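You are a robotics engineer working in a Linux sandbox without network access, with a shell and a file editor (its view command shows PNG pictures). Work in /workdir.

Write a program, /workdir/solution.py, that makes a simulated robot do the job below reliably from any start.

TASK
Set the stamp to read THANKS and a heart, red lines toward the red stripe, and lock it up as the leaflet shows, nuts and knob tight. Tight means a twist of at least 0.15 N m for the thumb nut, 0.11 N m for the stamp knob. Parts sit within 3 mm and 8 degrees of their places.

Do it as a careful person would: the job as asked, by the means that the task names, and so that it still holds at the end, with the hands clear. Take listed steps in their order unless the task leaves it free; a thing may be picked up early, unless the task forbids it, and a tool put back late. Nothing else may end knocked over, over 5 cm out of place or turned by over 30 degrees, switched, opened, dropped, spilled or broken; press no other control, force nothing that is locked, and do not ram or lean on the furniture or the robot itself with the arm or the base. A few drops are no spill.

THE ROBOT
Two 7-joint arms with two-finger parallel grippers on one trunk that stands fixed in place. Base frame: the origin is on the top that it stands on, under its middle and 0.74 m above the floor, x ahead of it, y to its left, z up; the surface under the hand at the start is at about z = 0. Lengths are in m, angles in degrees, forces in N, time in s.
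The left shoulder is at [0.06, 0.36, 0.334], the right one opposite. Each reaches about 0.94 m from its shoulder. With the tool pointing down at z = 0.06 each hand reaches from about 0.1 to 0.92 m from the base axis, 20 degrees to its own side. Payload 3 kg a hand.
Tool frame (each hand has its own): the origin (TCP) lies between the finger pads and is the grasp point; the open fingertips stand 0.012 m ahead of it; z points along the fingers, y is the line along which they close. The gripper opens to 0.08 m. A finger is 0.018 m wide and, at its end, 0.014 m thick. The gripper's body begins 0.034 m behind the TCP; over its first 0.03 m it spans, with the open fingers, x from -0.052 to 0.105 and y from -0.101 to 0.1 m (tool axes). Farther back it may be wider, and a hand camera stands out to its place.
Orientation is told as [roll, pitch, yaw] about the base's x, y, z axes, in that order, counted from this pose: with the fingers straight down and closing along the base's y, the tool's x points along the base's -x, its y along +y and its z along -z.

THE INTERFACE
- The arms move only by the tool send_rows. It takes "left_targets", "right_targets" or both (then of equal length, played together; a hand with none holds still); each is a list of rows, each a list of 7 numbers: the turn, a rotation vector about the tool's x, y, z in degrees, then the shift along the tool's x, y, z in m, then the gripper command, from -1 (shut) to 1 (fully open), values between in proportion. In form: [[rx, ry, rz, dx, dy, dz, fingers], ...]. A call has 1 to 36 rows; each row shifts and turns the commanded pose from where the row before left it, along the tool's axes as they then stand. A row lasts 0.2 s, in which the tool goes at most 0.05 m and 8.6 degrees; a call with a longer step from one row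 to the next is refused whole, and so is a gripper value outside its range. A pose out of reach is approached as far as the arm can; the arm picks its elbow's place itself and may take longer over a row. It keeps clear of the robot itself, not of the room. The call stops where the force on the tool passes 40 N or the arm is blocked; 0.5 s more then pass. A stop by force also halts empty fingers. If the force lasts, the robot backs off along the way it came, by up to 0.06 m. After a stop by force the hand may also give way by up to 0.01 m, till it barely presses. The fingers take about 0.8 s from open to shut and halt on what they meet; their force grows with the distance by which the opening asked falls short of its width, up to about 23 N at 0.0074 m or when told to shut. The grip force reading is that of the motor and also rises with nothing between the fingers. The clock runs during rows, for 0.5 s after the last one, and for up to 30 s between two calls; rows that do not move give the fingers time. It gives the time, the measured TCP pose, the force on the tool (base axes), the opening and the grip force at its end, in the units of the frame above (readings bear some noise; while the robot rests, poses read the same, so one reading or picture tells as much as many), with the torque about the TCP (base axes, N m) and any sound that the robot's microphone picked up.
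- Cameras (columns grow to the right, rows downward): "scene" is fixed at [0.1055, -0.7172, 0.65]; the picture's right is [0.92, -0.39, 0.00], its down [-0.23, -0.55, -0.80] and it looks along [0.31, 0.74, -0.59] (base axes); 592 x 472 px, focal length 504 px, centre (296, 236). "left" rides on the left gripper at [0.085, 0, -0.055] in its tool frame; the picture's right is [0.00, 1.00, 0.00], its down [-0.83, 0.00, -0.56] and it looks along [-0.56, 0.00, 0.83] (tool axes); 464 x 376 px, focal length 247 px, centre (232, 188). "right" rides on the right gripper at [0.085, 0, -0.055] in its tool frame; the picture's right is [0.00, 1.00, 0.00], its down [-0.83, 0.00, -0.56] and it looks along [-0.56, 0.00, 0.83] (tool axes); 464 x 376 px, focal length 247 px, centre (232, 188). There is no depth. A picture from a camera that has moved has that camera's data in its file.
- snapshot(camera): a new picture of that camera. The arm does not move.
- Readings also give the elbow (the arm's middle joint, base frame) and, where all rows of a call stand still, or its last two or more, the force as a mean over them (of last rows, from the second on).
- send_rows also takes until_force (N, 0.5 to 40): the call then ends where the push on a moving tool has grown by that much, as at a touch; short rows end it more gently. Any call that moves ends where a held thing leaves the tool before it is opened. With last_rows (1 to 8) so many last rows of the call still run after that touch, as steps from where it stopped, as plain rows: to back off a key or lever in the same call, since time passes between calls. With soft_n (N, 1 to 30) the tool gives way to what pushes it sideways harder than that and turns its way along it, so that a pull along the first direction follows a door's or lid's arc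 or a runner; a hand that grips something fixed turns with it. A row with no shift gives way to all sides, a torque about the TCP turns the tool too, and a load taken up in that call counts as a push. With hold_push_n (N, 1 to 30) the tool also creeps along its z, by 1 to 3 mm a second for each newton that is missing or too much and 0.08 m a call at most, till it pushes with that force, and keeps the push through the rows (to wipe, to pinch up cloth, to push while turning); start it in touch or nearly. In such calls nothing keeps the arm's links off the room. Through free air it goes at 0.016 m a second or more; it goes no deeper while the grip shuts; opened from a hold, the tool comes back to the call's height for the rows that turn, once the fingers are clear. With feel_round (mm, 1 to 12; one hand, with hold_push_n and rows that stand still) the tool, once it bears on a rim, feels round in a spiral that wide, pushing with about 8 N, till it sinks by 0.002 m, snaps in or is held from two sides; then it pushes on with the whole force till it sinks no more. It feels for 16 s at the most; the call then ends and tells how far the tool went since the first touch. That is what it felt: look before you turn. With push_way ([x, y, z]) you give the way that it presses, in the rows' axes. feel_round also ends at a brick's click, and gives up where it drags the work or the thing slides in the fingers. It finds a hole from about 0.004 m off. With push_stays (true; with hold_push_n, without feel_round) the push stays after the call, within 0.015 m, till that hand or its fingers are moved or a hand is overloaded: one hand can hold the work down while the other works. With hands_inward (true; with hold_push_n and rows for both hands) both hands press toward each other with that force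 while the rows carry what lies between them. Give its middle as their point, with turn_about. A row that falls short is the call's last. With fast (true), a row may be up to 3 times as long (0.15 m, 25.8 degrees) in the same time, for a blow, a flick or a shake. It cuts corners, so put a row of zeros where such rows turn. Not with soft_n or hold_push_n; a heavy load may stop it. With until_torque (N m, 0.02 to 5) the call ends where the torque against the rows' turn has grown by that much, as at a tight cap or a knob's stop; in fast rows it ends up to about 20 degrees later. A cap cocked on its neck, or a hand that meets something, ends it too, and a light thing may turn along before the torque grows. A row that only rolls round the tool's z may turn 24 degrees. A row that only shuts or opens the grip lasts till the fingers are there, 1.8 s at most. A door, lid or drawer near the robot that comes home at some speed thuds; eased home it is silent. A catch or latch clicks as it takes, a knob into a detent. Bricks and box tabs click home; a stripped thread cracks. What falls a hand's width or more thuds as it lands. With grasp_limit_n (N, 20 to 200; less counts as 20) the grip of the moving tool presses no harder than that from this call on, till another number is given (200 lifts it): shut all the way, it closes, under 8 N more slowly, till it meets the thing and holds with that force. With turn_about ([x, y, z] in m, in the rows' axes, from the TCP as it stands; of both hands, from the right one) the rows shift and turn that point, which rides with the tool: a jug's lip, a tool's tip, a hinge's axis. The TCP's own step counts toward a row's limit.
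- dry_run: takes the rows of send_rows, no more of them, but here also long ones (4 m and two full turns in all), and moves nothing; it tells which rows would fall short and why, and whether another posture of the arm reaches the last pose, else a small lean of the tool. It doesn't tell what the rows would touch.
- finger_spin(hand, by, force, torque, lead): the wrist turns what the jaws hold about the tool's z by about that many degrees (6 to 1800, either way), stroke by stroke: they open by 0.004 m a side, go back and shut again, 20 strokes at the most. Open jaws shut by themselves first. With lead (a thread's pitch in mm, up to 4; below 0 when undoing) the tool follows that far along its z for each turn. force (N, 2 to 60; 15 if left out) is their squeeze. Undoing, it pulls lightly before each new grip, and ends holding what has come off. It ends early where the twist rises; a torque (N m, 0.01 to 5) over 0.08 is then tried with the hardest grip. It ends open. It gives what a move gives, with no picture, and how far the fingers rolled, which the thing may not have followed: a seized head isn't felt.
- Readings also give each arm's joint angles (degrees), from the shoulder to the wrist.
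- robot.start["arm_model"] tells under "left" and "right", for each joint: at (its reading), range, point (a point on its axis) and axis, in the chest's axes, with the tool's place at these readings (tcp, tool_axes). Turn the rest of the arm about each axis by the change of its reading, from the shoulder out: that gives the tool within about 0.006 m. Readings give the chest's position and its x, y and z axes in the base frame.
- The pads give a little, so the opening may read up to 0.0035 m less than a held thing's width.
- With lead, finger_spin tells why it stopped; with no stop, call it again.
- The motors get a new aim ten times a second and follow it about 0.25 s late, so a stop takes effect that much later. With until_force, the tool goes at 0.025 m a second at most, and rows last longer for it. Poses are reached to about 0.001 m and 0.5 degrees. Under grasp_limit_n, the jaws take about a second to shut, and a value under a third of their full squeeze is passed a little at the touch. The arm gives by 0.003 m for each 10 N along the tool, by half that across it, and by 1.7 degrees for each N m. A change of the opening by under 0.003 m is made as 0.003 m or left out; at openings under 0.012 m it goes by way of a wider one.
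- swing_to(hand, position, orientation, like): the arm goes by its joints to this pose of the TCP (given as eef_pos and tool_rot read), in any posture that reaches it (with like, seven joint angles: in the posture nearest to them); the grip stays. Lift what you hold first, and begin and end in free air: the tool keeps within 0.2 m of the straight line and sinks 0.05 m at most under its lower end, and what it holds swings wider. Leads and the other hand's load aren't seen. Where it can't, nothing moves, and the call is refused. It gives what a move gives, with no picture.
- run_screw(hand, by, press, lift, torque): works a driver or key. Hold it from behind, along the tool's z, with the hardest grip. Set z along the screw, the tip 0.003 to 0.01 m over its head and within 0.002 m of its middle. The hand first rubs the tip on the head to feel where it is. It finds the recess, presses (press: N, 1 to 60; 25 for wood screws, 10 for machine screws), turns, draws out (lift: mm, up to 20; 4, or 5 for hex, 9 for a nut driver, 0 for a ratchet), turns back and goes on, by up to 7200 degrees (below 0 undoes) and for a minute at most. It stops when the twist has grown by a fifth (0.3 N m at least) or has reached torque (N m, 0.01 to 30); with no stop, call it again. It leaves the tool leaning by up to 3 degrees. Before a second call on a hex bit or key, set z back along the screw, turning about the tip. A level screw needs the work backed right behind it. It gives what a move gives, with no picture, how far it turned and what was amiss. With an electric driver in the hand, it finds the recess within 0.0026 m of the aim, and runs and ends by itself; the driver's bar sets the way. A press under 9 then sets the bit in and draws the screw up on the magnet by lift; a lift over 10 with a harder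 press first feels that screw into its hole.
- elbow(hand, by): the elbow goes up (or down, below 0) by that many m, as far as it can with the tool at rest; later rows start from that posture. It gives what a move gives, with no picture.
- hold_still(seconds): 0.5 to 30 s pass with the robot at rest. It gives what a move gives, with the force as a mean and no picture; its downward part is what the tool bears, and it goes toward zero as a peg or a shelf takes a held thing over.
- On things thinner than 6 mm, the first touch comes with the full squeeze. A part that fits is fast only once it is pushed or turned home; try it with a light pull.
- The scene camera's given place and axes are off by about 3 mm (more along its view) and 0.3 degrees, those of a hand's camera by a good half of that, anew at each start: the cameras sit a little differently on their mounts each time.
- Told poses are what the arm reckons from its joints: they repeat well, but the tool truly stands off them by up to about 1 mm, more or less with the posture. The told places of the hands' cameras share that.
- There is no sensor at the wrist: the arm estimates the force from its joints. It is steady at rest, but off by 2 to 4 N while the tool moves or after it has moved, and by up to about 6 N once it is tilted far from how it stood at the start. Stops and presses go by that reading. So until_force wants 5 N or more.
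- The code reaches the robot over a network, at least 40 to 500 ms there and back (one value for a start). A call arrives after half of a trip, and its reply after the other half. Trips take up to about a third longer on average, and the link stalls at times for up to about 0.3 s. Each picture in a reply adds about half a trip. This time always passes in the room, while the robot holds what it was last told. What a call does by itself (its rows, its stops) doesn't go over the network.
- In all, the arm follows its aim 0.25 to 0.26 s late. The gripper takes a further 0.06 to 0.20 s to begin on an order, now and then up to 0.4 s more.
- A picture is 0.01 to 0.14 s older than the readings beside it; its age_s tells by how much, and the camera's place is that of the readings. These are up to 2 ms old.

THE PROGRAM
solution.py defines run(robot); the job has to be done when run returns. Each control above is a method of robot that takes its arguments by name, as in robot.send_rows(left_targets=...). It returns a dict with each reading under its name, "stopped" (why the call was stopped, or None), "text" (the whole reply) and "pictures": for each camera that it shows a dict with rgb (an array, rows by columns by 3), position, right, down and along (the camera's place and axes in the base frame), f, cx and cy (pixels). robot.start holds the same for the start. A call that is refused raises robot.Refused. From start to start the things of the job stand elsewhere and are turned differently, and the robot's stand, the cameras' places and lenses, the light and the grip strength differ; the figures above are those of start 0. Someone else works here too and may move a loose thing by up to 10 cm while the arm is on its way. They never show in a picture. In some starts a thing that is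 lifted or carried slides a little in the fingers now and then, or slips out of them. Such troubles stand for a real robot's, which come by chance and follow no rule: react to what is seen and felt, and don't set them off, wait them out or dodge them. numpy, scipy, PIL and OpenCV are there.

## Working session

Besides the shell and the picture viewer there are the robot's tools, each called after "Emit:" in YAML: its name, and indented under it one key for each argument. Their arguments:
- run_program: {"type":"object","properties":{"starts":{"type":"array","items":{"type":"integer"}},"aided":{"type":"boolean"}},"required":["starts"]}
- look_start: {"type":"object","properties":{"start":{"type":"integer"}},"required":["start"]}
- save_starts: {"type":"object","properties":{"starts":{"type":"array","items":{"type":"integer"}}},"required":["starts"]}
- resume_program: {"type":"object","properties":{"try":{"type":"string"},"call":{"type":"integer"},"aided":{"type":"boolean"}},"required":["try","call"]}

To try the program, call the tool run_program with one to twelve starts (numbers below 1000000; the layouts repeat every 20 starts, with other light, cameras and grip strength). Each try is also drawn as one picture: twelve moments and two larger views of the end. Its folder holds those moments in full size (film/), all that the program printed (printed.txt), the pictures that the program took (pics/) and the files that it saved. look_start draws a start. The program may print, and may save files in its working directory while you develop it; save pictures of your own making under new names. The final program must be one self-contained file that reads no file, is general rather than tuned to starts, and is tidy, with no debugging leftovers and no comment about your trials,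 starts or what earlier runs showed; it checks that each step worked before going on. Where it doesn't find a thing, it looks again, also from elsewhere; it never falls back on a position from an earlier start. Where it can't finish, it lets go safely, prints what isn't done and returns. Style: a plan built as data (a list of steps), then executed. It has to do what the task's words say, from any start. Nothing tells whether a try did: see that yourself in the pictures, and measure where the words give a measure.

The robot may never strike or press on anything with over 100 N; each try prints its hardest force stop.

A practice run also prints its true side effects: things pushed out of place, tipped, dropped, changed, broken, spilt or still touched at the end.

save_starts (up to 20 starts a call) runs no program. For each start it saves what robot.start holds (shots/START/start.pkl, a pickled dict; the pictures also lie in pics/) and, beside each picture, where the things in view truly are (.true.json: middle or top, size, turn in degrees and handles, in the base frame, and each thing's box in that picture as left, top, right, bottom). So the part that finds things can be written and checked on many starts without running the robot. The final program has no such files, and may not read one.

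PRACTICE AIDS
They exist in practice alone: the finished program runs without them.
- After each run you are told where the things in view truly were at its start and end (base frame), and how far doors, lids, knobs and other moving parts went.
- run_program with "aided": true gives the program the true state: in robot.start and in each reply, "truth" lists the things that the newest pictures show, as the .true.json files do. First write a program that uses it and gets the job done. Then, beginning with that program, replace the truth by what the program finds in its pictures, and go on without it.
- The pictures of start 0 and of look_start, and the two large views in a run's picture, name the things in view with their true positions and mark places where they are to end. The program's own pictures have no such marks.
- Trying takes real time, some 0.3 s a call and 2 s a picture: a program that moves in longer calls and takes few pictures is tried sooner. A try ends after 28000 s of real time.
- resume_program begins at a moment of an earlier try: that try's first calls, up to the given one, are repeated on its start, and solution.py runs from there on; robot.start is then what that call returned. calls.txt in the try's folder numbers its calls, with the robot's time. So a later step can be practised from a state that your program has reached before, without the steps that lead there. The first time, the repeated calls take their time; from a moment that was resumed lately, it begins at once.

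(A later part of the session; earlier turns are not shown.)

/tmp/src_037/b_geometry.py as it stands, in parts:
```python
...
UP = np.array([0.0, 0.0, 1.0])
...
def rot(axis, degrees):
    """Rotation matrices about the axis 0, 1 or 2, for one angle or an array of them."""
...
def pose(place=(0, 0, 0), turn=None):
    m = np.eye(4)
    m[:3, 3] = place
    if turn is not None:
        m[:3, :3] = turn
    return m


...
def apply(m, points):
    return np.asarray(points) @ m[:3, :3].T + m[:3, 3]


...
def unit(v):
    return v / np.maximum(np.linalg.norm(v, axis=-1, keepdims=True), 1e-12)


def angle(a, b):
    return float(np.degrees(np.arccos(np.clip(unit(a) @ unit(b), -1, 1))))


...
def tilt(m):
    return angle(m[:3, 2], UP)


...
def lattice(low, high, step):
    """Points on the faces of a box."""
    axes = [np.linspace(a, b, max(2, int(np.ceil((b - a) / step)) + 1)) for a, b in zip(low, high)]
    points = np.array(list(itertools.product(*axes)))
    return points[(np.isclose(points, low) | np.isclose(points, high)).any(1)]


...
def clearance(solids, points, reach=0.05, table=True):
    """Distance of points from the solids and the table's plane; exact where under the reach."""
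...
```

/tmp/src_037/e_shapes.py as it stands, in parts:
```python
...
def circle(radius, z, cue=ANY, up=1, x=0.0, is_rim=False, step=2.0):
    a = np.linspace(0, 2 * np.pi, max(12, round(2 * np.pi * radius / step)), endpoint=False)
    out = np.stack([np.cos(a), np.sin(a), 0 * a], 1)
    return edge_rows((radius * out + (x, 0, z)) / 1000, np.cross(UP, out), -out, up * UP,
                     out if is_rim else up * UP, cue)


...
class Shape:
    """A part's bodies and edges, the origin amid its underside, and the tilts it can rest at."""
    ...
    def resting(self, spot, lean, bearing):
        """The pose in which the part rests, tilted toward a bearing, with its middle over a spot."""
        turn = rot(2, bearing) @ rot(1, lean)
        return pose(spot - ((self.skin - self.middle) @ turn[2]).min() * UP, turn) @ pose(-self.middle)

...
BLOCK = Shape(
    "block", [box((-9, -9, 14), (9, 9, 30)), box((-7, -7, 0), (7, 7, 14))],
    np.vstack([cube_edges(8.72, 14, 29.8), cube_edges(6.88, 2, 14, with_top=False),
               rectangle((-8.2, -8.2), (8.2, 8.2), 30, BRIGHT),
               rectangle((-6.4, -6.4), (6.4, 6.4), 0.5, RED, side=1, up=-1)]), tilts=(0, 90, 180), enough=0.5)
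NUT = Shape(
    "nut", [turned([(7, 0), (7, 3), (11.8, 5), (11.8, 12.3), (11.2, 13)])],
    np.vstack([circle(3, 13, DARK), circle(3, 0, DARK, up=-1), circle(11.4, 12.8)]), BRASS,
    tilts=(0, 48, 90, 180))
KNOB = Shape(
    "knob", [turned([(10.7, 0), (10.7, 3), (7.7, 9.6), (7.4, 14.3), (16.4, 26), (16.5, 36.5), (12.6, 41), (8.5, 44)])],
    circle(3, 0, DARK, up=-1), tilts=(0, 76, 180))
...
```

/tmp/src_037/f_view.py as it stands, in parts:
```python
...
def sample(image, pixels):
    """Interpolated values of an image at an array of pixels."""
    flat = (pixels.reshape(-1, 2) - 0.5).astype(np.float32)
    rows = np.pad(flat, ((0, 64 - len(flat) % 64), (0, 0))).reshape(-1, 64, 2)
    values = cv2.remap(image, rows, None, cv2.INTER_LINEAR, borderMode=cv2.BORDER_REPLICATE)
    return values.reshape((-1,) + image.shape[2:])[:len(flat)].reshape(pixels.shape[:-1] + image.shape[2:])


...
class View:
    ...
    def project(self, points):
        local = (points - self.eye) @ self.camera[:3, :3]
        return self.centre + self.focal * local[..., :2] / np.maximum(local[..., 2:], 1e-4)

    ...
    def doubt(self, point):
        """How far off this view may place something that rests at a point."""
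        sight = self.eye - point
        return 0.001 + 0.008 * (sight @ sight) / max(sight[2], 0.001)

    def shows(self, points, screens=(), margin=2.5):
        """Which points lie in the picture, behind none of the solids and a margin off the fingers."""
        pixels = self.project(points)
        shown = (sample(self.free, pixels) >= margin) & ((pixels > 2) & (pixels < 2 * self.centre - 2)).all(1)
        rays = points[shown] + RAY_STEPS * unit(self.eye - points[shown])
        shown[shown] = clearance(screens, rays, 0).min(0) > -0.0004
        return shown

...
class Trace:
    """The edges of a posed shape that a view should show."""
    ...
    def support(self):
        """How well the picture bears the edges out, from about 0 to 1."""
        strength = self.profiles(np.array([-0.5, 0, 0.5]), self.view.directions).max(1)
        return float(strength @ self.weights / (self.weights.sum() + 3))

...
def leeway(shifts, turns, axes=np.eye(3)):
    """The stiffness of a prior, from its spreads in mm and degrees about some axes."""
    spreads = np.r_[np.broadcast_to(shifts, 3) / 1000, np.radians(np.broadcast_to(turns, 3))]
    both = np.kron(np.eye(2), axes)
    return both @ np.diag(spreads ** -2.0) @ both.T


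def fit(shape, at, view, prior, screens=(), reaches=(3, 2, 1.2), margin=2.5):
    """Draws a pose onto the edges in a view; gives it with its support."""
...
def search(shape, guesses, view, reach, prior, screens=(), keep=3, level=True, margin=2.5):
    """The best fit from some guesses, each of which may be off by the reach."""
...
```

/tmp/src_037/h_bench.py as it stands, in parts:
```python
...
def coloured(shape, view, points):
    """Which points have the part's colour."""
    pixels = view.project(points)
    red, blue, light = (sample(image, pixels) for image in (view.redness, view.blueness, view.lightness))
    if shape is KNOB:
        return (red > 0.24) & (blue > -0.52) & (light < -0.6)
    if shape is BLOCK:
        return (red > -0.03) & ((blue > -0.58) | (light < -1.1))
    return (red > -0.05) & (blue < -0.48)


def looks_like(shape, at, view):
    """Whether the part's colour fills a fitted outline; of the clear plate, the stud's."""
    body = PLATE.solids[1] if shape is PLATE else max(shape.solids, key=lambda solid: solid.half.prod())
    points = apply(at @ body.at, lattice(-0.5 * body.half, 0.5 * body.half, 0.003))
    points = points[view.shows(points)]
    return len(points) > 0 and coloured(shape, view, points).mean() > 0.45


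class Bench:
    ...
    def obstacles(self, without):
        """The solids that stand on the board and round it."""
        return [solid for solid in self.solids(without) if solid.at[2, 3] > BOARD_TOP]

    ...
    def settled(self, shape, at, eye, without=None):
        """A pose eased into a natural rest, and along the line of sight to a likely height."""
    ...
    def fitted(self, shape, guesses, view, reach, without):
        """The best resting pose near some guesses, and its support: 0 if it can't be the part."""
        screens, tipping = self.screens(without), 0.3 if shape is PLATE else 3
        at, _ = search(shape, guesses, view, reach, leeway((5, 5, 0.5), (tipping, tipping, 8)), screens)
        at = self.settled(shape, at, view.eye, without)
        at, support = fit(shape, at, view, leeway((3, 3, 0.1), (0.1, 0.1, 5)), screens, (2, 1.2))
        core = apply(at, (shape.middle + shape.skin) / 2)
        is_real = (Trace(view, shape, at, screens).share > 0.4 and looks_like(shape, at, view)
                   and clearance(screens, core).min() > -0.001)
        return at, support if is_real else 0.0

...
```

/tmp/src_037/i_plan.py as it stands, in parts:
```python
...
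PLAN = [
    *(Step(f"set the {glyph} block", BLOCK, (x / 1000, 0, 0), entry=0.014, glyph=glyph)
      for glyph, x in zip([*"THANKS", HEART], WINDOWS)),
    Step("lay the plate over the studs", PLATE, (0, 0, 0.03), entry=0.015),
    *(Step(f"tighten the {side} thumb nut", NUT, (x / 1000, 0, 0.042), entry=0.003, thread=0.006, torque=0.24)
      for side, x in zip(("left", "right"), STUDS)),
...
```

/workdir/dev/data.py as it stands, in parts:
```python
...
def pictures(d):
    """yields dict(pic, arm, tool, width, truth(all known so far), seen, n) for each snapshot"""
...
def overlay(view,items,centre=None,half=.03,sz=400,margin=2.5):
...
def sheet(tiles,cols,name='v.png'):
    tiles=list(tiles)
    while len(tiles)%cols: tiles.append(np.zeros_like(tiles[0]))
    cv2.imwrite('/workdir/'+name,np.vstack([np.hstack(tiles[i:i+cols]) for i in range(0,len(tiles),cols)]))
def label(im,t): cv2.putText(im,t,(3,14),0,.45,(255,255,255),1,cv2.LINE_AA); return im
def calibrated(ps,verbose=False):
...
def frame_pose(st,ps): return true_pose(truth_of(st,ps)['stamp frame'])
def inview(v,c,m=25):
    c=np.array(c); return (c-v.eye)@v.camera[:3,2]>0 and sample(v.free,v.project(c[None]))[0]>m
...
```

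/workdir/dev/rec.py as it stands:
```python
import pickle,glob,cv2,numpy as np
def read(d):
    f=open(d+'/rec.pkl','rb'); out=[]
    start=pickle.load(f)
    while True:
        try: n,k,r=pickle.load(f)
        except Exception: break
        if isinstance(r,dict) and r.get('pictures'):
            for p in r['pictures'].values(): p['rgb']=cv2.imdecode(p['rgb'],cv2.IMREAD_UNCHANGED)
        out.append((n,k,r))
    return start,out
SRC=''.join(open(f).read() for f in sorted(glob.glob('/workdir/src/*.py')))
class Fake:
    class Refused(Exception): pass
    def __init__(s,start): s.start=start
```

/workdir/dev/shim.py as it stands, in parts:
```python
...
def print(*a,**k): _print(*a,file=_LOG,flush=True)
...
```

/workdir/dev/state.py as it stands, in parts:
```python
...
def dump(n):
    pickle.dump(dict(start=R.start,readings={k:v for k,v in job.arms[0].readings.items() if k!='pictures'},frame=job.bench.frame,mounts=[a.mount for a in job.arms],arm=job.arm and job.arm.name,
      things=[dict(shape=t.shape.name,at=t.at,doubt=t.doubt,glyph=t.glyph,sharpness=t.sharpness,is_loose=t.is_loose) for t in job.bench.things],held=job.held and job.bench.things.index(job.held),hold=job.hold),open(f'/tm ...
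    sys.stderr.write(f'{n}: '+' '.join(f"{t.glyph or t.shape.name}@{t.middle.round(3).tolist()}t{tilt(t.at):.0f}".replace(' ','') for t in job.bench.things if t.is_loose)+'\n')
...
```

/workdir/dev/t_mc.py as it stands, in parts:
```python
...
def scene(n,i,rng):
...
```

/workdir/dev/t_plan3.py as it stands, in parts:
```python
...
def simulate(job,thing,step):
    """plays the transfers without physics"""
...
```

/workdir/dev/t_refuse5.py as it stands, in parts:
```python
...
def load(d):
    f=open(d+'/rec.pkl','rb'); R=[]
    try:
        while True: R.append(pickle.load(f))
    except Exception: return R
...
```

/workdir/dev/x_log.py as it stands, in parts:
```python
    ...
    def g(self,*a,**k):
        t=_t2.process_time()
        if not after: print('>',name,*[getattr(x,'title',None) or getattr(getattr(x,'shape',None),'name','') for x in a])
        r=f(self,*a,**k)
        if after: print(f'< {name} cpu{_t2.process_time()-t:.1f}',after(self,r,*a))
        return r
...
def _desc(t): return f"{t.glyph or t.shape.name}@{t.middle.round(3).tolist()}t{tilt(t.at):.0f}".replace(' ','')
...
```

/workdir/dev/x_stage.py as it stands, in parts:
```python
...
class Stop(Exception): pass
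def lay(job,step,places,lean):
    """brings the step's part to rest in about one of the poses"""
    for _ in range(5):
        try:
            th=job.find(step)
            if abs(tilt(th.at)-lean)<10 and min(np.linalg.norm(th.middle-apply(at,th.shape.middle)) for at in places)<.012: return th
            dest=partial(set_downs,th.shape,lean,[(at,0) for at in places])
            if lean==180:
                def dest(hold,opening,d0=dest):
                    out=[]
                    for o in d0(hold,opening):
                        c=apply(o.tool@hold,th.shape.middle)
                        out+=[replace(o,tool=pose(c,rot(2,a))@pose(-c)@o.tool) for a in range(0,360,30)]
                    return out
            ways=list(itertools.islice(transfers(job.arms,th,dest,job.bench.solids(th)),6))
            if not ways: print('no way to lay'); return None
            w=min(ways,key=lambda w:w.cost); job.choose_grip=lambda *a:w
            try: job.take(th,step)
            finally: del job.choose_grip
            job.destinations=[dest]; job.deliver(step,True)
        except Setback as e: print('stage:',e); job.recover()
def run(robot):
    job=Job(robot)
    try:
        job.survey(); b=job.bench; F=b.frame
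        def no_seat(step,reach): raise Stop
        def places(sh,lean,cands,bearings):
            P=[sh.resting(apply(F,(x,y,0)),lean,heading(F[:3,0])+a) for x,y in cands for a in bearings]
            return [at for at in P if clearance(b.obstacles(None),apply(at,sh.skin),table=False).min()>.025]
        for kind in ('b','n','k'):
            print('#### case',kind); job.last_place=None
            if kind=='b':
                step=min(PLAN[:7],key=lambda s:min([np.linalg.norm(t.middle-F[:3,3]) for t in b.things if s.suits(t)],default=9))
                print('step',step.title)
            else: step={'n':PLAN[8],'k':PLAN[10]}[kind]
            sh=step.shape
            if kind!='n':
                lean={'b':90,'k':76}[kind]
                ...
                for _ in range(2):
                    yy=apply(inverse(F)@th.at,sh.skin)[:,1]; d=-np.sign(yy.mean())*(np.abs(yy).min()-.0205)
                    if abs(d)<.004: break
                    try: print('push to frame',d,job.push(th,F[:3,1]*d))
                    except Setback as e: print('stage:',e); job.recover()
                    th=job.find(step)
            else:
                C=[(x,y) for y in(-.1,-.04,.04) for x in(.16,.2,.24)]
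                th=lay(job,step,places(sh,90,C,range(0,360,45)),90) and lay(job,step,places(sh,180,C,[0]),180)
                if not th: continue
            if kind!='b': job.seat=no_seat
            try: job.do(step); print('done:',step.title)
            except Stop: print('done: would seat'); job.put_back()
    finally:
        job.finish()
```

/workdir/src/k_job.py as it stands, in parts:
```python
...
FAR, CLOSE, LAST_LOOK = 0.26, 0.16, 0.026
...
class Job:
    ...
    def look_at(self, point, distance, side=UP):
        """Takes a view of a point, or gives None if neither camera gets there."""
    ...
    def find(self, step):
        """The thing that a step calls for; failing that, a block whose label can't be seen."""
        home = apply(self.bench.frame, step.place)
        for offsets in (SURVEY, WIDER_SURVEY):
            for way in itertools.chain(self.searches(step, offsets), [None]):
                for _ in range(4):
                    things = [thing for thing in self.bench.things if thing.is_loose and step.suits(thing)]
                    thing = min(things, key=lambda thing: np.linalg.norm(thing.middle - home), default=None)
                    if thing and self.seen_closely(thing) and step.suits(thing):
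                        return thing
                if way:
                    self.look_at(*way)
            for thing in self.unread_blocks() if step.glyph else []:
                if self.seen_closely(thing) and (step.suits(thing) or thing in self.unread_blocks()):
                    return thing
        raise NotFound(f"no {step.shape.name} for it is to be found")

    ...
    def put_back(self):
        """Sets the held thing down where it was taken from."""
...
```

```bash
cd /workdir && cat > dev/t_ring.py <<'E'
import sys;sys.path.insert(0,'/workdir/dev')
from data import *
import glob,pickle
RING=Shape("collar",[],circle(7,13))
R=[]
for d in sys.argv[2:]:
    try: st,ps=pictures(d); ps=calibrated(ps)
    except Exception as e: continue
    for P in ps:
        v=P['view']
        for t in P['seen']:
            if 'nut' not in t['name'] or t['centre'][2]>.03 or 20<t['tilt']<160: continue
            c=np.array(t['centre'])
            if not inview(v,c,15) or P['width']<.07 or v.doubt(c)>.0045: continue
            at,s=search(NUT,[NUT.resting(np.r_[c[:2],t['foot_top_z'][0]],0,0)],v,.004,leeway((5,5,.5),(3,3,8)))
            if s<.55: continue
            r0=Trace(v,RING,at).support(); _,r1=search(RING,[at],v,.002,leeway((1,1,.3),1))
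            a2,s2=search(NUT,[NUT.resting(np.r_[c[:2],t['foot_top_z'][0]],180,0)],v,.004,leeway((5,5,.5),(3,3,8)))
            r2=fit(RING,a2@pose((0,0,.013),rot(1,180)),v,leeway((1,1,.3),1))[1]
            R.append((d,P['n'],t['tilt'],np.linalg.norm(v.eye-c),angle(v.eye-c,UP),s,s2,r0,r1,r2))
pickle.dump(R,open(sys.argv[1],'wb'))
E
export OMP_NUM_THREADS=1; (python3 dev/t_ring.py /tmp/ring_a.pkl runs/030_* runs/038_* runs/016_* &) ; timeout 550 python3 dev/t_ring.py /tmp/ring_b.pkl runs/029_* runs/028_* runs/022_*; sleep 5; cat > dev/t_ring2.py <<'E'
import pickle,sys,numpy as np
R=[r for f in sys.argv[1:] for r in pickle.load(open(f,'rb'))]
U=np.array([r[2:] for r in R if r[2]<20]); D=[r for r in R if r[2]>160]
print(len(U),len(D))
for lo,hi in((0,.13),(.13,.2),(.2,.3),(.3,.5)):
    u=U[(U[:,1]>=lo)&(U[:,1]<hi)]
    if len(u): print(lo,hi,len(u),*[f'{n} {np.percentile(x,[50,95,99,100]).round(2)}' for n,x in(('r0',u[:,5]),('r1',u[:,6]),('r2',u[:,7]),('s2-s',u[:,4]-u[:,3]))])
for r in D: print(r[0][5:],r[1],np.round(r[2:],2).tolist())
E
python3 dev/t_ring2.py /tmp/ring_a.pkl /tmp/ring_b.pkl
```

```text
868 3
0 0.13 9 r0 [0.1  0.19 0.2  0.2 ] r1 [0.47 0.53 0.53 0.53] r2 [0.47 0.5  0.5  0.5 ] s2-s [-0.28 -0.23 -0.23 -0.22]
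0.13 0.2 362 r0 [0.05 0.13 0.2  0.22] r1 [0.45 0.5  0.52 0.54] r2 [0.45 0.49 0.5  0.51] s2-s [-0.23 -0.19 -0.16 -0.12]
0.2 0.3 403 r0 [0.15 0.3  0.36 0.37] r1 [0.52 0.59 0.63 0.64] r2 [0.52 0.58 0.59 0.61] s2-s [-0.14 -0.08 -0.06 -0.03]
0.3 0.5 94 r0 [0.18 0.32 0.35 0.4 ] r1 [0.54 0.6  0.63 0.65] r2 [0.53 0.58 0.61 0.62] s2-s [-0.17 -0.07 -0.06 -0.06]
038_start89 70 [167.0, 0.16, 4.16, 0.83, 0.89, 0.82, 0.83, 0.82]
038_start89 81 [167.0, 0.16, 3.98, 0.86, 0.83, 0.76, 0.86, 0.86]
038_start89 84 [167.0, 0.12, 59.53, 0.75, 0.82, 0.28, 0.65, 0.68]
```

```bash
cd /workdir && cat > dev/t_knob.py <<'E'
import sys;sys.path.insert(0,'/workdir/dev')
from data import *
st,ps=pictures('runs/038_start90'); ps=calibrated(ps)
tiles=[]
for P in ps:
    if P['n'] in (111,119,127,128,129,126):
        v=P['view']; t=[t for t in P['seen'] if 'knob' in t['name']][0]; at=pose((*t['centre'][:2],.006))
        a,s=search(KNOB,[at],v,.004,leeway((5,5,.5),(3,3,8)))
        body=max(KNOB.solids,key=lambda s:s.half.prod()); pts=apply(a@body.at,lattice(-.5*body.half,.5*body.half,.003)); px=v.project(pts)
        print(P['n'],round(s,2),'share',round(Trace(v,KNOB,a).share,2),looks_like(KNOB,a,v),[np.percentile(sample(i,px),[10,50,90]).round(2) for i in(v.redness,v.blueness,v.lightness)])
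        tiles.append(label(overlay(v,[(KNOB,a)],t['centre'],.04,300),str(P['n'])))
sheet(tiles,3)
E
python3 dev/t_knob.py
```

```text
111 0.86 share 0.88 False [array([0.25, 0.31, 0.33]), array([-0.3 , -0.26, -0.2 ]), array([-0.83, -0.57, -0.42])]
119 0.86 share 0.88 False [array([0.25, 0.31, 0.35]), array([-0.29, -0.24, -0.19]), array([-0.84, -0.62, -0.41])]
127 0.87 share 0.88 True [array([0.25, 0.31, 0.34]), array([-0.33, -0.27, -0.21]), array([-1.07, -0.88, -0.79])]
```

View /workdir/v.png

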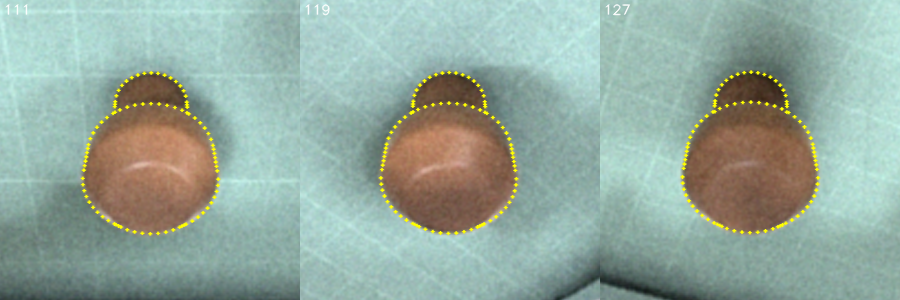

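```bash
cd /workdir && cat > dev/t_col.py <<'E'
import sys;sys.path.insert(0,'/workdir/dev')
from data import *
import glob,pickle
R=[]
for d in sys.argv[2:]:
    try: st,ps=pictures(d); ps=calibrated(ps)
    except Exception as e: continue
    for P in ps:
        v=P['view']
        for t in P['seen']:
            sh=KNOB if 'knob' in t['name'] else NUT if 'nut' in t['name'] else BLOCK if 'block' in t['name'] else None
            if sh is None: continue
            c=np.array(t['centre'])
            if not inview(v,c,15) or P['width']<.07 or v.doubt(c)>.0045: continue
            if sh is not KNOB and (t['tilt']>5 or c[2]>.03 or np.random.rand()>(.15 if sh is BLOCK else .5)): continue
            if t['tilt']<5: g=[pose((*c[:2],t['foot_top_z'][0]),rot(2,t['yaw']))]
            else: g=[sh.resting(np.r_[c[:2],t['foot_top_z'][0]],76,y) for y in range(0,360,15)]
            at,s=search(sh,g,v,.004,leeway((5,5,.5),(3,3,8)))
            if s<.66: continue
            body=max(sh.solids,key=lambda s:s.half.prod()); pts=apply(at@body.at,lattice(-.5*body.half,.5*body.half,.003)); pts=pts[v.shows(pts)]
            if not len(pts): continue
            px=v.project(pts)
            R.append((d,P['n'],sh.name,coloured(sh,v,pts).mean(),*[np.median(sample(i,px)) for i in(v.redness,v.blueness,v.lightness)]))
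pickle.dump(R,open(sys.argv[1],'wb'))
E
export OMP_NUM_THREADS=1; (timeout 560 python3 dev/t_col.py /tmp/col_a.pkl runs/030_* runs/038_* runs/016_* runs/021_* &) ; timeout 550 python3 dev/t_col.py /tmp/col_b.pkl runs/029_* runs/028_* runs/022_* runs/019_*; sleep 15; python3 - <<'E'
import pickle,numpy as np
R=[r for f in 'ab' for r in pickle.load(open(f'/tmp/col_{f}.pkl','rb'))]
for n in('knob','nut','block'):
    U=np.array([r[3:] for r in R if r[2]==n]); print(n,len(U),'fail',(U[:,0]<=.45).sum())
    for i,k in enumerate(('share','red','blue','light')): print('  ',k,np.percentile(U[:,i],[0,.5,2,50,98,99.5,100]).round(2))
for r in R:
    if r[3]<=.5: print(r[0][5:],r[1:3],np.round(r[3:],2))
E
```

```text
knob 734 fail 2
   share [0.39 0.51 0.64 0.85 1.   1.   1.  ]
   red [0.26 0.27 0.28 0.32 0.36 0.37 0.38]
   blue [-0.36 -0.34 -0.33 -0.27 -0.2  -0.19 -0.18]
   light [-1.67 -1.57 -1.42 -1.04 -0.67 -0.63 -0.58]
nut 564 fail 0
   share [0.71 0.91 0.98 1.   1.   1.   1.  ]
   red [-0.    0.12  0.18  0.25  0.28  0.28  0.3 ]
   blue [-1.13 -1.01 -0.97 -0.85 -0.7  -0.65 -0.54]
   light [-1.19 -0.99 -0.88 -0.51  0.29  0.46  0.57]
block 1121 fail 2
   share [0.   0.71 0.94 1.   1.   1.   1.  ]
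   red [-0.07 -0.02 -0.01  0.06  0.35  0.71  0.9 ]
   blue [-0.46 -0.4  -0.34 -0.08 -0.03 -0.01  0.01]
   light [-1.06 -0.96 -0.76 -0.06  0.28  0.37  0.51]
038_start90 (111, 'knob') [ 0.39  0.31 -0.26 -0.58]
038_start90 (119, 'knob') [ 0.44  0.31 -0.24 -0.61]
038_start96 (295, 'knob') [ 0.49  0.31 -0.24 -0.63]
021_start52 (30, 'knob') [ 0.49  0.32 -0.29 -0.64]
022_start44 (262, 'block') [ 0.   -0.07 -0.    0.15]
019_start13 (233, 'block') [ 0.2  -0.04 -0.01  0.11]
```

```bash
cd /workdir && cat > dev/t_mat.py <<'E'
import sys;sys.path.insert(0,'/workdir/dev')
from data import *
import glob
tiles=[];out=[]
for d in sorted(glob.glob('runs/030_*')+glob.glob('runs/029_*'))+['runs/022_start44','runs/019_start13']:
    st,ps=pictures(d); ps=calibrated(ps); F=frame_pose(st,ps); vals=[]
    for P in ps[:40:3]:
        v=P['view']; g=apply(F,lattice((-.35,-.17,0),(.35,.1,0),.01)); g=np.array([(x,y,0) for x in np.arange(-.35,.35,.01) for y in np.arange(-.17,.1,.01)]); g=apply(F,g); g=g[((g-v.eye)@v.camera[:3,2])>.03]; g=g[v.shows(g)]
        if len(g)>60: vals.append(np.median(sample(v.redness,v.project(g))))
    out.append((round(min(vals),2),round(max(vals),2)))
    for P in ps:
        if (d[5:],P['n']) in(('022_start44',262),('019_start13',233)): tiles.append(np.clip(P['view'].rgb*200,0,255).astype(np.uint8)[...,::-1])
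print([(float(a),float(b)) for a,b in out]); sheet(tiles,2)
E
python3 dev/t_mat.py
```

```text
[(-0.23000000417232513, -0.10999999940395355), (-0.1899999976158142, -0.14000000059604645), (-0.20000000298023224, -0.14000000059604645), (-0.20000000298023224, -0.12999999523162842), (-0.23000000417232513, -0.14000000059604645), (-0.18000000715255737, -0.12999999523162842), (-0.1899999976158142, -0.14000000059604645), (-0.18000000715255737, -0.11999999731779099), (-0.17000000178813934, -0.14000000059604645), (-0.20999999344348907, -0.11999999731779099), (-0.23999999463558197, -0.11999999731779099), (-0.18000000715255737, -0.11999999731779099), (-0.18000000715255737, -0.11999999731779099), (-0.1899999976158142, -0.14000000059604645), (-0.18000000715255737, -0.10999999940395355), (-0.1899999976158142, -0.14000000059604645), (-0.17000000178813934, -0.12999999523162842), (-0.20999999344348907, -0.14000000059604645), (-0.18000000715255737, -0.07999999821186066), (-0.18000000715255737, -0.11999999731779099), (-0.20999999344348907, -0.11999999731779099), (-0.23000000417232513, -0.12999999523162842), (-0.2199999988079071, -0.11999999731779099), (-0.18000000715255737, -0.11999999731779099), (-0.18000000715255737, -0.14000000059604645), (-0.1599999964237213, -0.11999999731779099)]
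```

View /workdir/v.png

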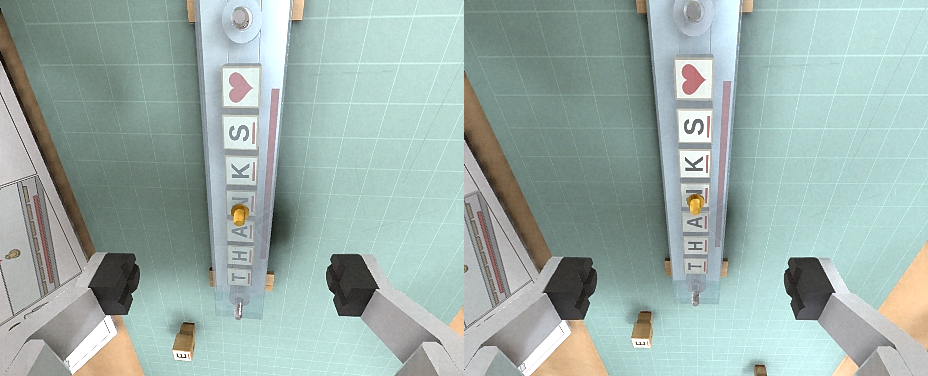

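```bash
cd /workdir && python3 - <<'E'
import sys; sys.path.insert(0,'dev')
from ed import *
def rep(f,a,b):
    s=open(f).read(); assert s.count(a)==1,(f,a,s.count(a)); open(f,'w').write(s.replace(a,b))
rep('src/h_bench.py','(light < -0.6)','(light < -0.35)')
rep('src/h_bench.py','(red > -0.03) & ((blue','(red > -0.05) & ((blue')
rep('src/e_shapes.py','KNOB = Shape(\n','# Seen from above, only this ring tells a nut that lies upside down from an upright one.\nUPTURNED_COLLAR = Shape("collar", [], circle(7, 13))\nKNOB = Shape(\n')
rep('src/h_bench.py','''        at = self.settled(shape, at, view.eye, without)
''','''        if shape is NUT and tilt(at) < 20 and Trace(view, UPTURNED_COLLAR, at, screens).support() > 0.5:
            at = at @ pose(2 * shape.middle, rot(1, 180))
        at = self.settled(shape, at, view.eye, without)
''')
s=open('dev/x_stage.py').read()
s=s.replace("for kind in ('b','n','k'):","for kind in ('n','n'):")
s=s.replace("""                th=lay(job,step,places(sh,90,C,range(0,360,45)),90) and lay(job,step,places(sh,180,C,[0]),180)
                if not th: continue
""","""                C=[(x,y) for y in(-.1,-.04,.02) for x in(-.2,-.15,.15,.2,.25,0)]
                global LONGEST_DROP
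                th=lay(job,step,places(sh,90,C,range(0,360,45)),90)
                LONGEST_DROP=.03
                th=th and lay(job,step,places(sh,180,C,[0]),180)
                LONGEST_DROP=.016
                if not th: continue
                p=th.middle
                for dist,side in((FAR,UP),(FAR,(.4,0,1)),(FAR,(0,.5,1)),(CLOSE,(-.3,-.5,1)),(CLOSE,UP)):
                    job.bench.things=[t for t in b.things if np.linalg.norm(t.middle-p)>.015]
                    v=job.look_at(p,dist,unit(np.array(side,float))); print('fresh look',v is not None,[_desc(t) for t in b.things if np.linalg.norm(t.middle-p)<.015])
""")
s=s.replace("    for _ in range(5):\n","    for _ in range(4):\n")
s=s.replace("            except Stop: print('done: would seat'); job.put_back()\n","            except Stop: print('done: would seat'); job.put_back(); break\n")
open('dev/x_stage.py','w').write(s)
E
python3 dev/build.py dev/x_log.py dev/x_stage.py
```

```text
(no output)
```

Emit:
run_program:
  starts: [96,93,81,87]
  aided: true

```text
start 96: the program ran to its end; ended at 211 s after 105 calls; force stops 0; side effects: none; picture: runs/039_start96/film.png
truly, at the start (base frame, m): letter k block middle [0.227, 0.279, 0.021], turned -120.0 degrees; heart block middle [0.442, 0.404, 0.015], turned -107.0 degrees; letter a block middle [0.33, 0.118, 0.021], turned 111.0 degrees; letter s block middle [0.269, 0.329, 0.021], turned -84.0 degrees; letter t block middle [0.394, 0.17, 0.021], turned -9.0 degrees; letter n block middle [0.316, 0.176, 0.021], turned 147.0 degrees; letter h block middle [0.248, 0.222, 0.021], turned -45.0 degrees; locking plate middle [0.409, -0.29, 0.014], turned -70.0 degrees; thumb nut middle [0.514, -0.28, 0.013], turned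 157.0 degrees; thumb nut middle [0.353, -0.079, 0.013], turned 168.0 degrees; stamp knob middle [0.328, -0.305, 0.028], turned -90.0 degrees; stamp leaflet middle [0.643, 0.01, 0.133], turned -90.0 degrees; letter e block middle [0.458, 0.191, 0.021], turned -90.0 degrees; stamp frame middle [0.403, 0.01, 0.029], turned -90.0 degrees; letter r block middle [0.318, 0.315, 0.021], turned 0.0 degrees; stamp parts board middle [0.373, 0.01, 0.008], turned -90.0 degrees
truly, at the end (base frame, m): letter k block middle [0.227, 0.279, 0.021], turned -120.0 degrees; heart block middle [0.442, 0.404, 0.015], turned -107.0 degrees; letter a block middle [0.33, 0.118, 0.021], turned 111.0 degrees; letter s block middle [0.269, 0.329, 0.021], turned -84.0 degrees; letter t block middle [0.394, 0.17, 0.021], turned -9.0 degrees; letter n block middle [0.316, 0.176, 0.021], turned 147.0 degrees; letter h block middle [0.248, 0.222, 0.021], turned -45.0 degrees; locking plate middle [0.409, -0.29, 0.014], turned -70.0 degrees; thumb nut middle [0.514, -0.28, 0.013], turned 157.0 degrees; thumb nut middle [0.302, 0.013, 0.013], turned 80.0 degrees; stamp knob middle [0.328, -0.305, 0.028], turned -90.0 degrees; teal stitched napkin middle [0.336, 0.602, 0.001], its own corners [[0.468, 0.48, 0.001], [0.459, 0.724, 0.002], [0.213, 0.718, 0.001], [0.221, 0.474, 0.003]], 100% lying open; letter r block middle [0.318, 0.315, 0.021], turned 0.0 degrees

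start 93: the program ran to its end; ended at 168 s after 82 calls; force stops 0; side effects: none; picture: runs/039_start93/film.png
truly, at the start (base frame, m): letter k block middle [0.358, 0.354, 0.015], turned -78.0 degrees; heart block middle [0.284, 0.072, 0.021], turned -11.0 degrees; letter a block middle [0.398, 0.283, 0.021], turned 79.0 degrees; letter s block middle [0.293, -0.004, 0.021], turned -158.0 degrees; letter t block middle [0.323, 0.086, 0.021], turned -159.0 degrees; letter n block middle [0.3, 0.191, 0.021], turned -54.0 degrees; letter h block middle [0.205, 0.026, 0.021], turned 84.0 degrees; locking plate middle [0.413, -0.391, 0.014], turned 31.0 degrees; thumb nut middle [0.297, -0.297, 0.013], turned -170.0 degrees; thumb nut middle [0.432, -0.294, 0.013], turned 19.0 degrees; stamp knob middle [0.28, -0.182, 0.021], turned 178.0 degrees; stamp leaflet middle [0.601, -0.024, 0.133], turned -90.0 degrees; stamp frame middle [0.353, -0.04, 0.029], turned -90.0 degrees; stamp parts board middle [0.323, -0.04, 0.008], turned -90.0 degrees; letter e block middle [0.408, 0.141, 0.021], turned -90.0 degrees; letter r block middle [0.268, 0.265, 0.021], turned 0.0 degrees
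truly, at the end (base frame, m): letter k block middle [0.358, 0.354, 0.015], turned -78.0 degrees; heart block middle [0.284, 0.072, 0.021], turned -11.0 degrees; letter a block middle [0.398, 0.283, 0.021], turned 79.0 degrees; letter s block middle [0.293, -0.004, 0.021], turned -158.0 degrees; letter t block middle [0.323, 0.086, 0.021], turned -159.0 degrees; letter n block middle [0.3, 0.191, 0.021], turned -54.0 degrees; letter h block middle [0.205, 0.026, 0.021], turned 84.0 degrees; locking plate middle [0.413, -0.391, 0.014], turned 31.0 degrees; thumb nut middle [0.255, -0.288, 0.017], turned -89.0 degrees; thumb nut middle [0.432, -0.294, 0.013], turned 23.0 degrees; stamp knob middle [0.28, -0.182, 0.021], turned 178.0 degrees; teal stitched napkin middle [0.286, 0.552, 0.001], its own corners [[0.418, 0.43, 0.001], [0.409, 0.674, 0.002], [0.162, 0.668, 0.001], [0.171, 0.424, 0.003]], 100% lying open

start 81: the program ran to its end; ended at 164 s after 84 calls; force stops 0; side effects: none; picture: runs/039_start81/film.png
truly, at the start (base frame, m): letter k block middle [0.288, 0.146, 0.021], turned -100.0 degrees; heart block middle [0.26, 0.02, 0.021], turned 122.0 degrees; letter a block middle [0.328, 0.404, 0.015], turned -180.0 degrees; letter s block middle [0.192, -0.013, 0.021], turned -11.0 degrees; letter t block middle [0.313, 0.235, 0.021], turned 60.0 degrees; letter n block middle [0.297, 0.024, 0.021], turned 18.0 degrees; letter h block middle [0.183, 0.05, 0.021], turned -63.0 degrees; locking plate middle [0.372, -0.225, 0.02], turned -89.0 degrees; thumb nut middle [0.447, -0.248, 0.013], turned -129.0 degrees; thumb nut middle [0.299, -0.189, 0.013], turned -179.0 degrees; stamp knob middle [0.312, -0.313, 0.021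], turned 132.0 degrees; letter e block middle [0.408, 0.191, 0.021], turned -90.0 degrees; stamp leaflet middle [0.593, 0.01, 0.133], turned -90.0 degrees; letter r block middle [0.268, 0.315, 0.021], turned 0.0 degrees; stamp frame middle [0.353, 0.01, 0.029], turned -90.0 degrees; stamp parts board middle [0.323, 0.01, 0.008], turned -90.0 degrees
truly, at the end (base frame, m): letter k block middle [0.288, 0.146, 0.021], turned -100.0 degrees; heart block middle [0.26, 0.02, 0.021], turned 122.0 degrees; letter a block middle [0.328, 0.404, 0.015], turned -180.0 degrees; letter s block middle [0.192, -0.013, 0.021], turned -11.0 degrees; letter t block middle [0.313, 0.235, 0.021], turned 60.0 degrees; letter n block middle [0.297, 0.024, 0.021], turned 18.0 degrees; letter h block middle [0.183, 0.05, 0.021], turned -63.0 degrees; locking plate middle [0.372, -0.225, 0.02], turned -89.0 degrees; thumb nut middle [0.447, -0.248, 0.013], turned -129.0 degrees; thumb nut middle [0.254, -0.141, 0.017], turned -45.0 degrees; stamp knob middle [0.312, -0.313, 0.021], turned 132.0 degrees; teal stitched napkin middle [0.286, 0.602, 0.001], its own corners [[0.418, 0.48, 0.001], [0.409, 0.724, 0.002], [0.162, 0.718, 0.001], [0.171, 0.474, 0.003]], 100% lying open

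start 87: the program ran to its end; ended at 193 s after 87 calls; force stops 0; side effects: none; picture: runs/039_start87/film.png
truly, at the start (base frame, m): letter k block middle [0.357, 0.338, 0.021], turned 106.0 degrees; heart block middle [0.314, 0.279, 0.021], turned 158.0 degrees; letter a block middle [0.269, 0.124, 0.021], turned -133.0 degrees; letter s block middle [0.192, -0.043, 0.021], turned -6.0 degrees; letter t block middle [0.446, 0.152, 0.021], turned 157.0 degrees; letter n block middle [0.244, 0.082, 0.021], turned -66.0 degrees; letter h block middle [0.303, -0.016, 0.021], turned 69.0 degrees; locking plate middle [0.398, -0.235, 0.024], turned -90.0 degrees; thumb nut middle [0.35, -0.355, 0.013], turned 136.0 degrees; thumb nut middle [0.307, -0.32, 0.013], turned -86.0 degrees; stamp knob middle [0.341, -0.237, 0.021], turned -87.0 degrees; stamp leaflet middle [0.593, 0.01, 0.133], turned -90.0 degrees; letter e block middle [0.408, 0.191, 0.021], turned -90.0 degrees; stamp frame middle [0.353, 0.01, 0.029], turned -90.0 degrees; letter r block middle [0.268, 0.315, 0.021], turned 0.0 degrees; stamp parts board middle [0.323, 0.01, 0.008], turned -90.0 degrees
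truly, at the end (base frame, m): letter k block middle [0.357, 0.338, 0.021], turned 106.0 degrees; heart block middle [0.314, 0.279, 0.021], turned 158.0 degrees; letter a block middle [0.269, 0.124, 0.021], turned -133.0 degrees; letter s block middle [0.192, -0.043, 0.021], turned -6.0 degrees; letter t block middle [0.446, 0.152, 0.021], turned 157.0 degrees; letter n block middle [0.244, 0.082, 0.021], turned -66.0 degrees; letter h block middle [0.303, -0.016, 0.021], turned 69.0 degrees; locking plate middle [0.398, -0.235, 0.024], turned -90.0 degrees; thumb nut middle [0.35, -0.355, 0.013], turned 136.0 degrees; thumb nut middle [0.254, -0.141, 0.017], turned 135.0 degrees; stamp knob middle [0.341, -0.237, 0.021], turned -87.0 degrees; teal stitched napkin middle [0.286, 0.602, 0.001], its own corners [[0.418, 0.48, 0.001], [0.409, 0.724, 0.002], [0.163, 0.718, 0.001], [0.171, 0.474, 0.003]], 100% lying open
```

```bash
cd /workdir && for s in 96 93 81 87; do echo "== $s"; grep -v -E "^< look cpu|snapshot|swing_to|^< look_at_hold|hold support|^  #|^< survey|refit|^> take" runs/039_start$s/log.txt | sed -E 's/\|.*tilt/| tilt/; s/ yaw .*//' | cut -c1-160 | head -30; done
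export OMP_NUM_THREADS=1; cat > dev/t_up2.py <<'E'
import sys;sys.path.insert(0,'/workdir/dev')
from t_mc import *
rng=np.random.default_rng(0)
for n in (16,13,1,7):
    job,th=scene(n,8,rng); b=job.bench
    for x,y in((.2,-.1),(0,-.1),(.15,-.04),(.28,-.1)):
        th.at=NUT.resting(apply(b.frame,(x,y,0)),180,0)
        if clearance(b.obstacles(th),apply(th.at,NUT.skin),table=False).min()>.005: print(n,x,y,simulate(job,th,PLAN[8]),flush=True)
E
timeout 500 python3 dev/t_up2.py
```

```text
== 96
#### case n
< find cpu0.3 nut@[0.352,-0.078,0.013]t0| tilt 0.0/0
> set_down 
< find cpu2.2 nut@[0.303,-0.238,0.018]t90| tilt 90.0/90
< find cpu2.2 nut@[0.304,-0.238,0.018]t90| tilt 90.0/90
no way to lay
#### case n
< find cpu1.8 nut@[0.304,-0.238,0.018]t90| tilt 90.0/90
> set_down 
< find cpu0.6 nut@[0.303,-0.139,0.018]t90| tilt 90.0/90
< find cpu1.4 nut@[0.302,-0.139,0.018]t90| tilt 90.0/90
> set_down 
< find cpu1.7 nut@[0.302,0.013,0.012]t0| tilt 0.0/180
no way to lay
real time 262.3732159137726 cpu 66.752131433
== 93
#### case n
< find cpu2.3 nut@[0.296,-0.297,0.013]t0| tilt 0.0/0
> set_down 
< find cpu3.2 nut@[0.431,-0.294,0.013]t0| tilt 0.0/0
> set_down 
stage: the open spot is no longer clear
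> recover
< find cpu1.6 nut@[0.255,-0.288,0.018]t90| tilt 90.0/90
< find cpu1.6 nut@[0.255,-0.288,0.018]t90| tilt 90.0/90
no way to lay
#### case n
< find cpu1.7 nut@[0.255,-0.287,0.018]t90| tilt 90.0/90
no way to lay
> put_back
real time 218.35669016838074 cpu 61.791915854
== 81
#### case n
< find cpu1.1 nut@[0.299,-0.189,0.013]t0| tilt 0.0/0
> set_down 
< find cpu1.7 nut@[0.256,-0.24,0.018]t90| tilt 90.0/90
< find cpu1.6 nut@[0.257,-0.24,0.018]t90| tilt 90.0/90
no way to lay
#### case n
< find cpu1.0 nut@[0.257,-0.24,0.018]t90| tilt 90.0/90
> set_down 
< find cpu2.7 nut@[0.254,-0.141,0.018]t90| tilt 90.0/90
< find cpu2.6 nut@[0.254,-0.141,0.018]t90| tilt 90.0/90
no way to lay
real time 218.4787735939026 cpu 59.238002987
== 87
#### case n
< find cpu2.7 nut@[0.307,-0.32,0.012]t0| tilt 0.0/0
> set_down 
< find cpu1.7 nut@[0.254,-0.236,0.018]t90| tilt 90.0/90
< find cpu1.6 nut@[0.254,-0.236,0.018]t90| tilt 90.0/90
no way to lay
#### case n
< find cpu1.5 nut@[0.255,-0.236,0.018]t90| tilt 90.0/90
> set_down 
< find cpu2.4 nut@[0.254,-0.141,0.018]t90| tilt 90.0/90
< find cpu2.4 nut@[0.254,-0.141,0.018]t90| tilt 90.0/90
no way to lay
real time 242.2669599056244 cpu 59.988637859
16 0.2 -0.1  r30>60(t90,52s) l15>27(t48,8s) r45>3(t0,1s)
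16 0 -0.1  l30>60(t90,71s) r10>32(t48,11s) l50>2(t0,1s)
16 0.15 -0.04  l50>40(t90,51s) l10>32(t48,11s) r30>18(t0,2s) l0>0(t0,3s)
16 0.28 -0.1  l30>60(t90,31s) l10>32(t48,11s) r30>18(t0,2s) l0>0(t0,3s)
13 0.2 -0.1  l30>60(t90,45s) l10>0(t90,28s) l15>27(t48,8s) r25>23(t0,2s) l0>0(t0,3s)
13 0 -0.1  l30>60(t90,61s) r15>27(t48,9s) r40>8(t0,1s)
13 0.28 -0.1  l50>40(t90,40s) l5>37(t48,11s) r30>18(t0,2s) l0>0(t0,3s)
```

```bash
cd /workdir && cat > dev/t_upside.py <<'E'
import sys;sys.path.insert(0,'/workdir/dev')
from data import *
tiles=[]
for d in sys.argv[1:]:
  st,ps=pictures(d); ps=calibrated(ps)
  for P in ps:
    v=P['view']
    for t in P['seen']:
        if 'nut' not in t['name'] or t['tilt']<160 or not inview(v,t['centre'],10): continue
        c=np.array(t['centre']); out=[]
        for lean in (0,180):
            g=[NUT.resting(np.r_[c[:2],t['foot_top_z'][0]],lean,0)]
            at,s=search(NUT,g,v,.006,leeway((5,5,.5),(3,3,8)))
            ring=Trace(v,UPTURNED_COLLAR,at@pose((0,0,.013),rot(1,180)) if lean else at).support()
            out.append(f'{lean}: {s:.2f} ring {ring:.2f}')
        print(d[5:],P['n'],f'd{np.linalg.norm(v.eye-c):.2f} a{angle(v.eye-c,UP):.0f}',out)
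        tiles.append(label(overlay(v,[],c,.022,220),str(P['n'])))
sheet(tiles,5)
E
python3 dev/t_upside.py runs/039_start96 runs/038_start89
```

```text
039_start96 96 d0.10 a6 ['0: 0.80 ring 0.29', '180: 0.63 ring 0.33']
039_start96 104 d0.18 a3 ['0: 0.95 ring 0.25', '180: 0.70 ring 0.27']
038_start89 62 d0.18 a31 ['0: 0.83 ring 0.47', '180: 0.72 ring 0.49']
038_start89 70 d0.16 a4 ['0: 0.83 ring 0.82', '180: 0.89 ring 0.84']
038_start89 73 d0.12 a58 ['0: 0.41 ring 0.33', '180: 0.59 ring 0.61']
038_start89 81 d0.16 a4 ['0: 0.86 ring 0.76', '180: 0.83 ring 0.86']
038_start89 84 d0.12 a60 ['0: 0.75 ring 0.28', '180: 0.82 ring 0.67']
038_start89 89 d0.11 a83 ['0: 0.48 ring 0.62', '180: 0.51 ring 0.00']
038_start89 91 d0.11 a83 ['0: 0.42 ring 0.20', '180: 0.49 ring 0.41']
```

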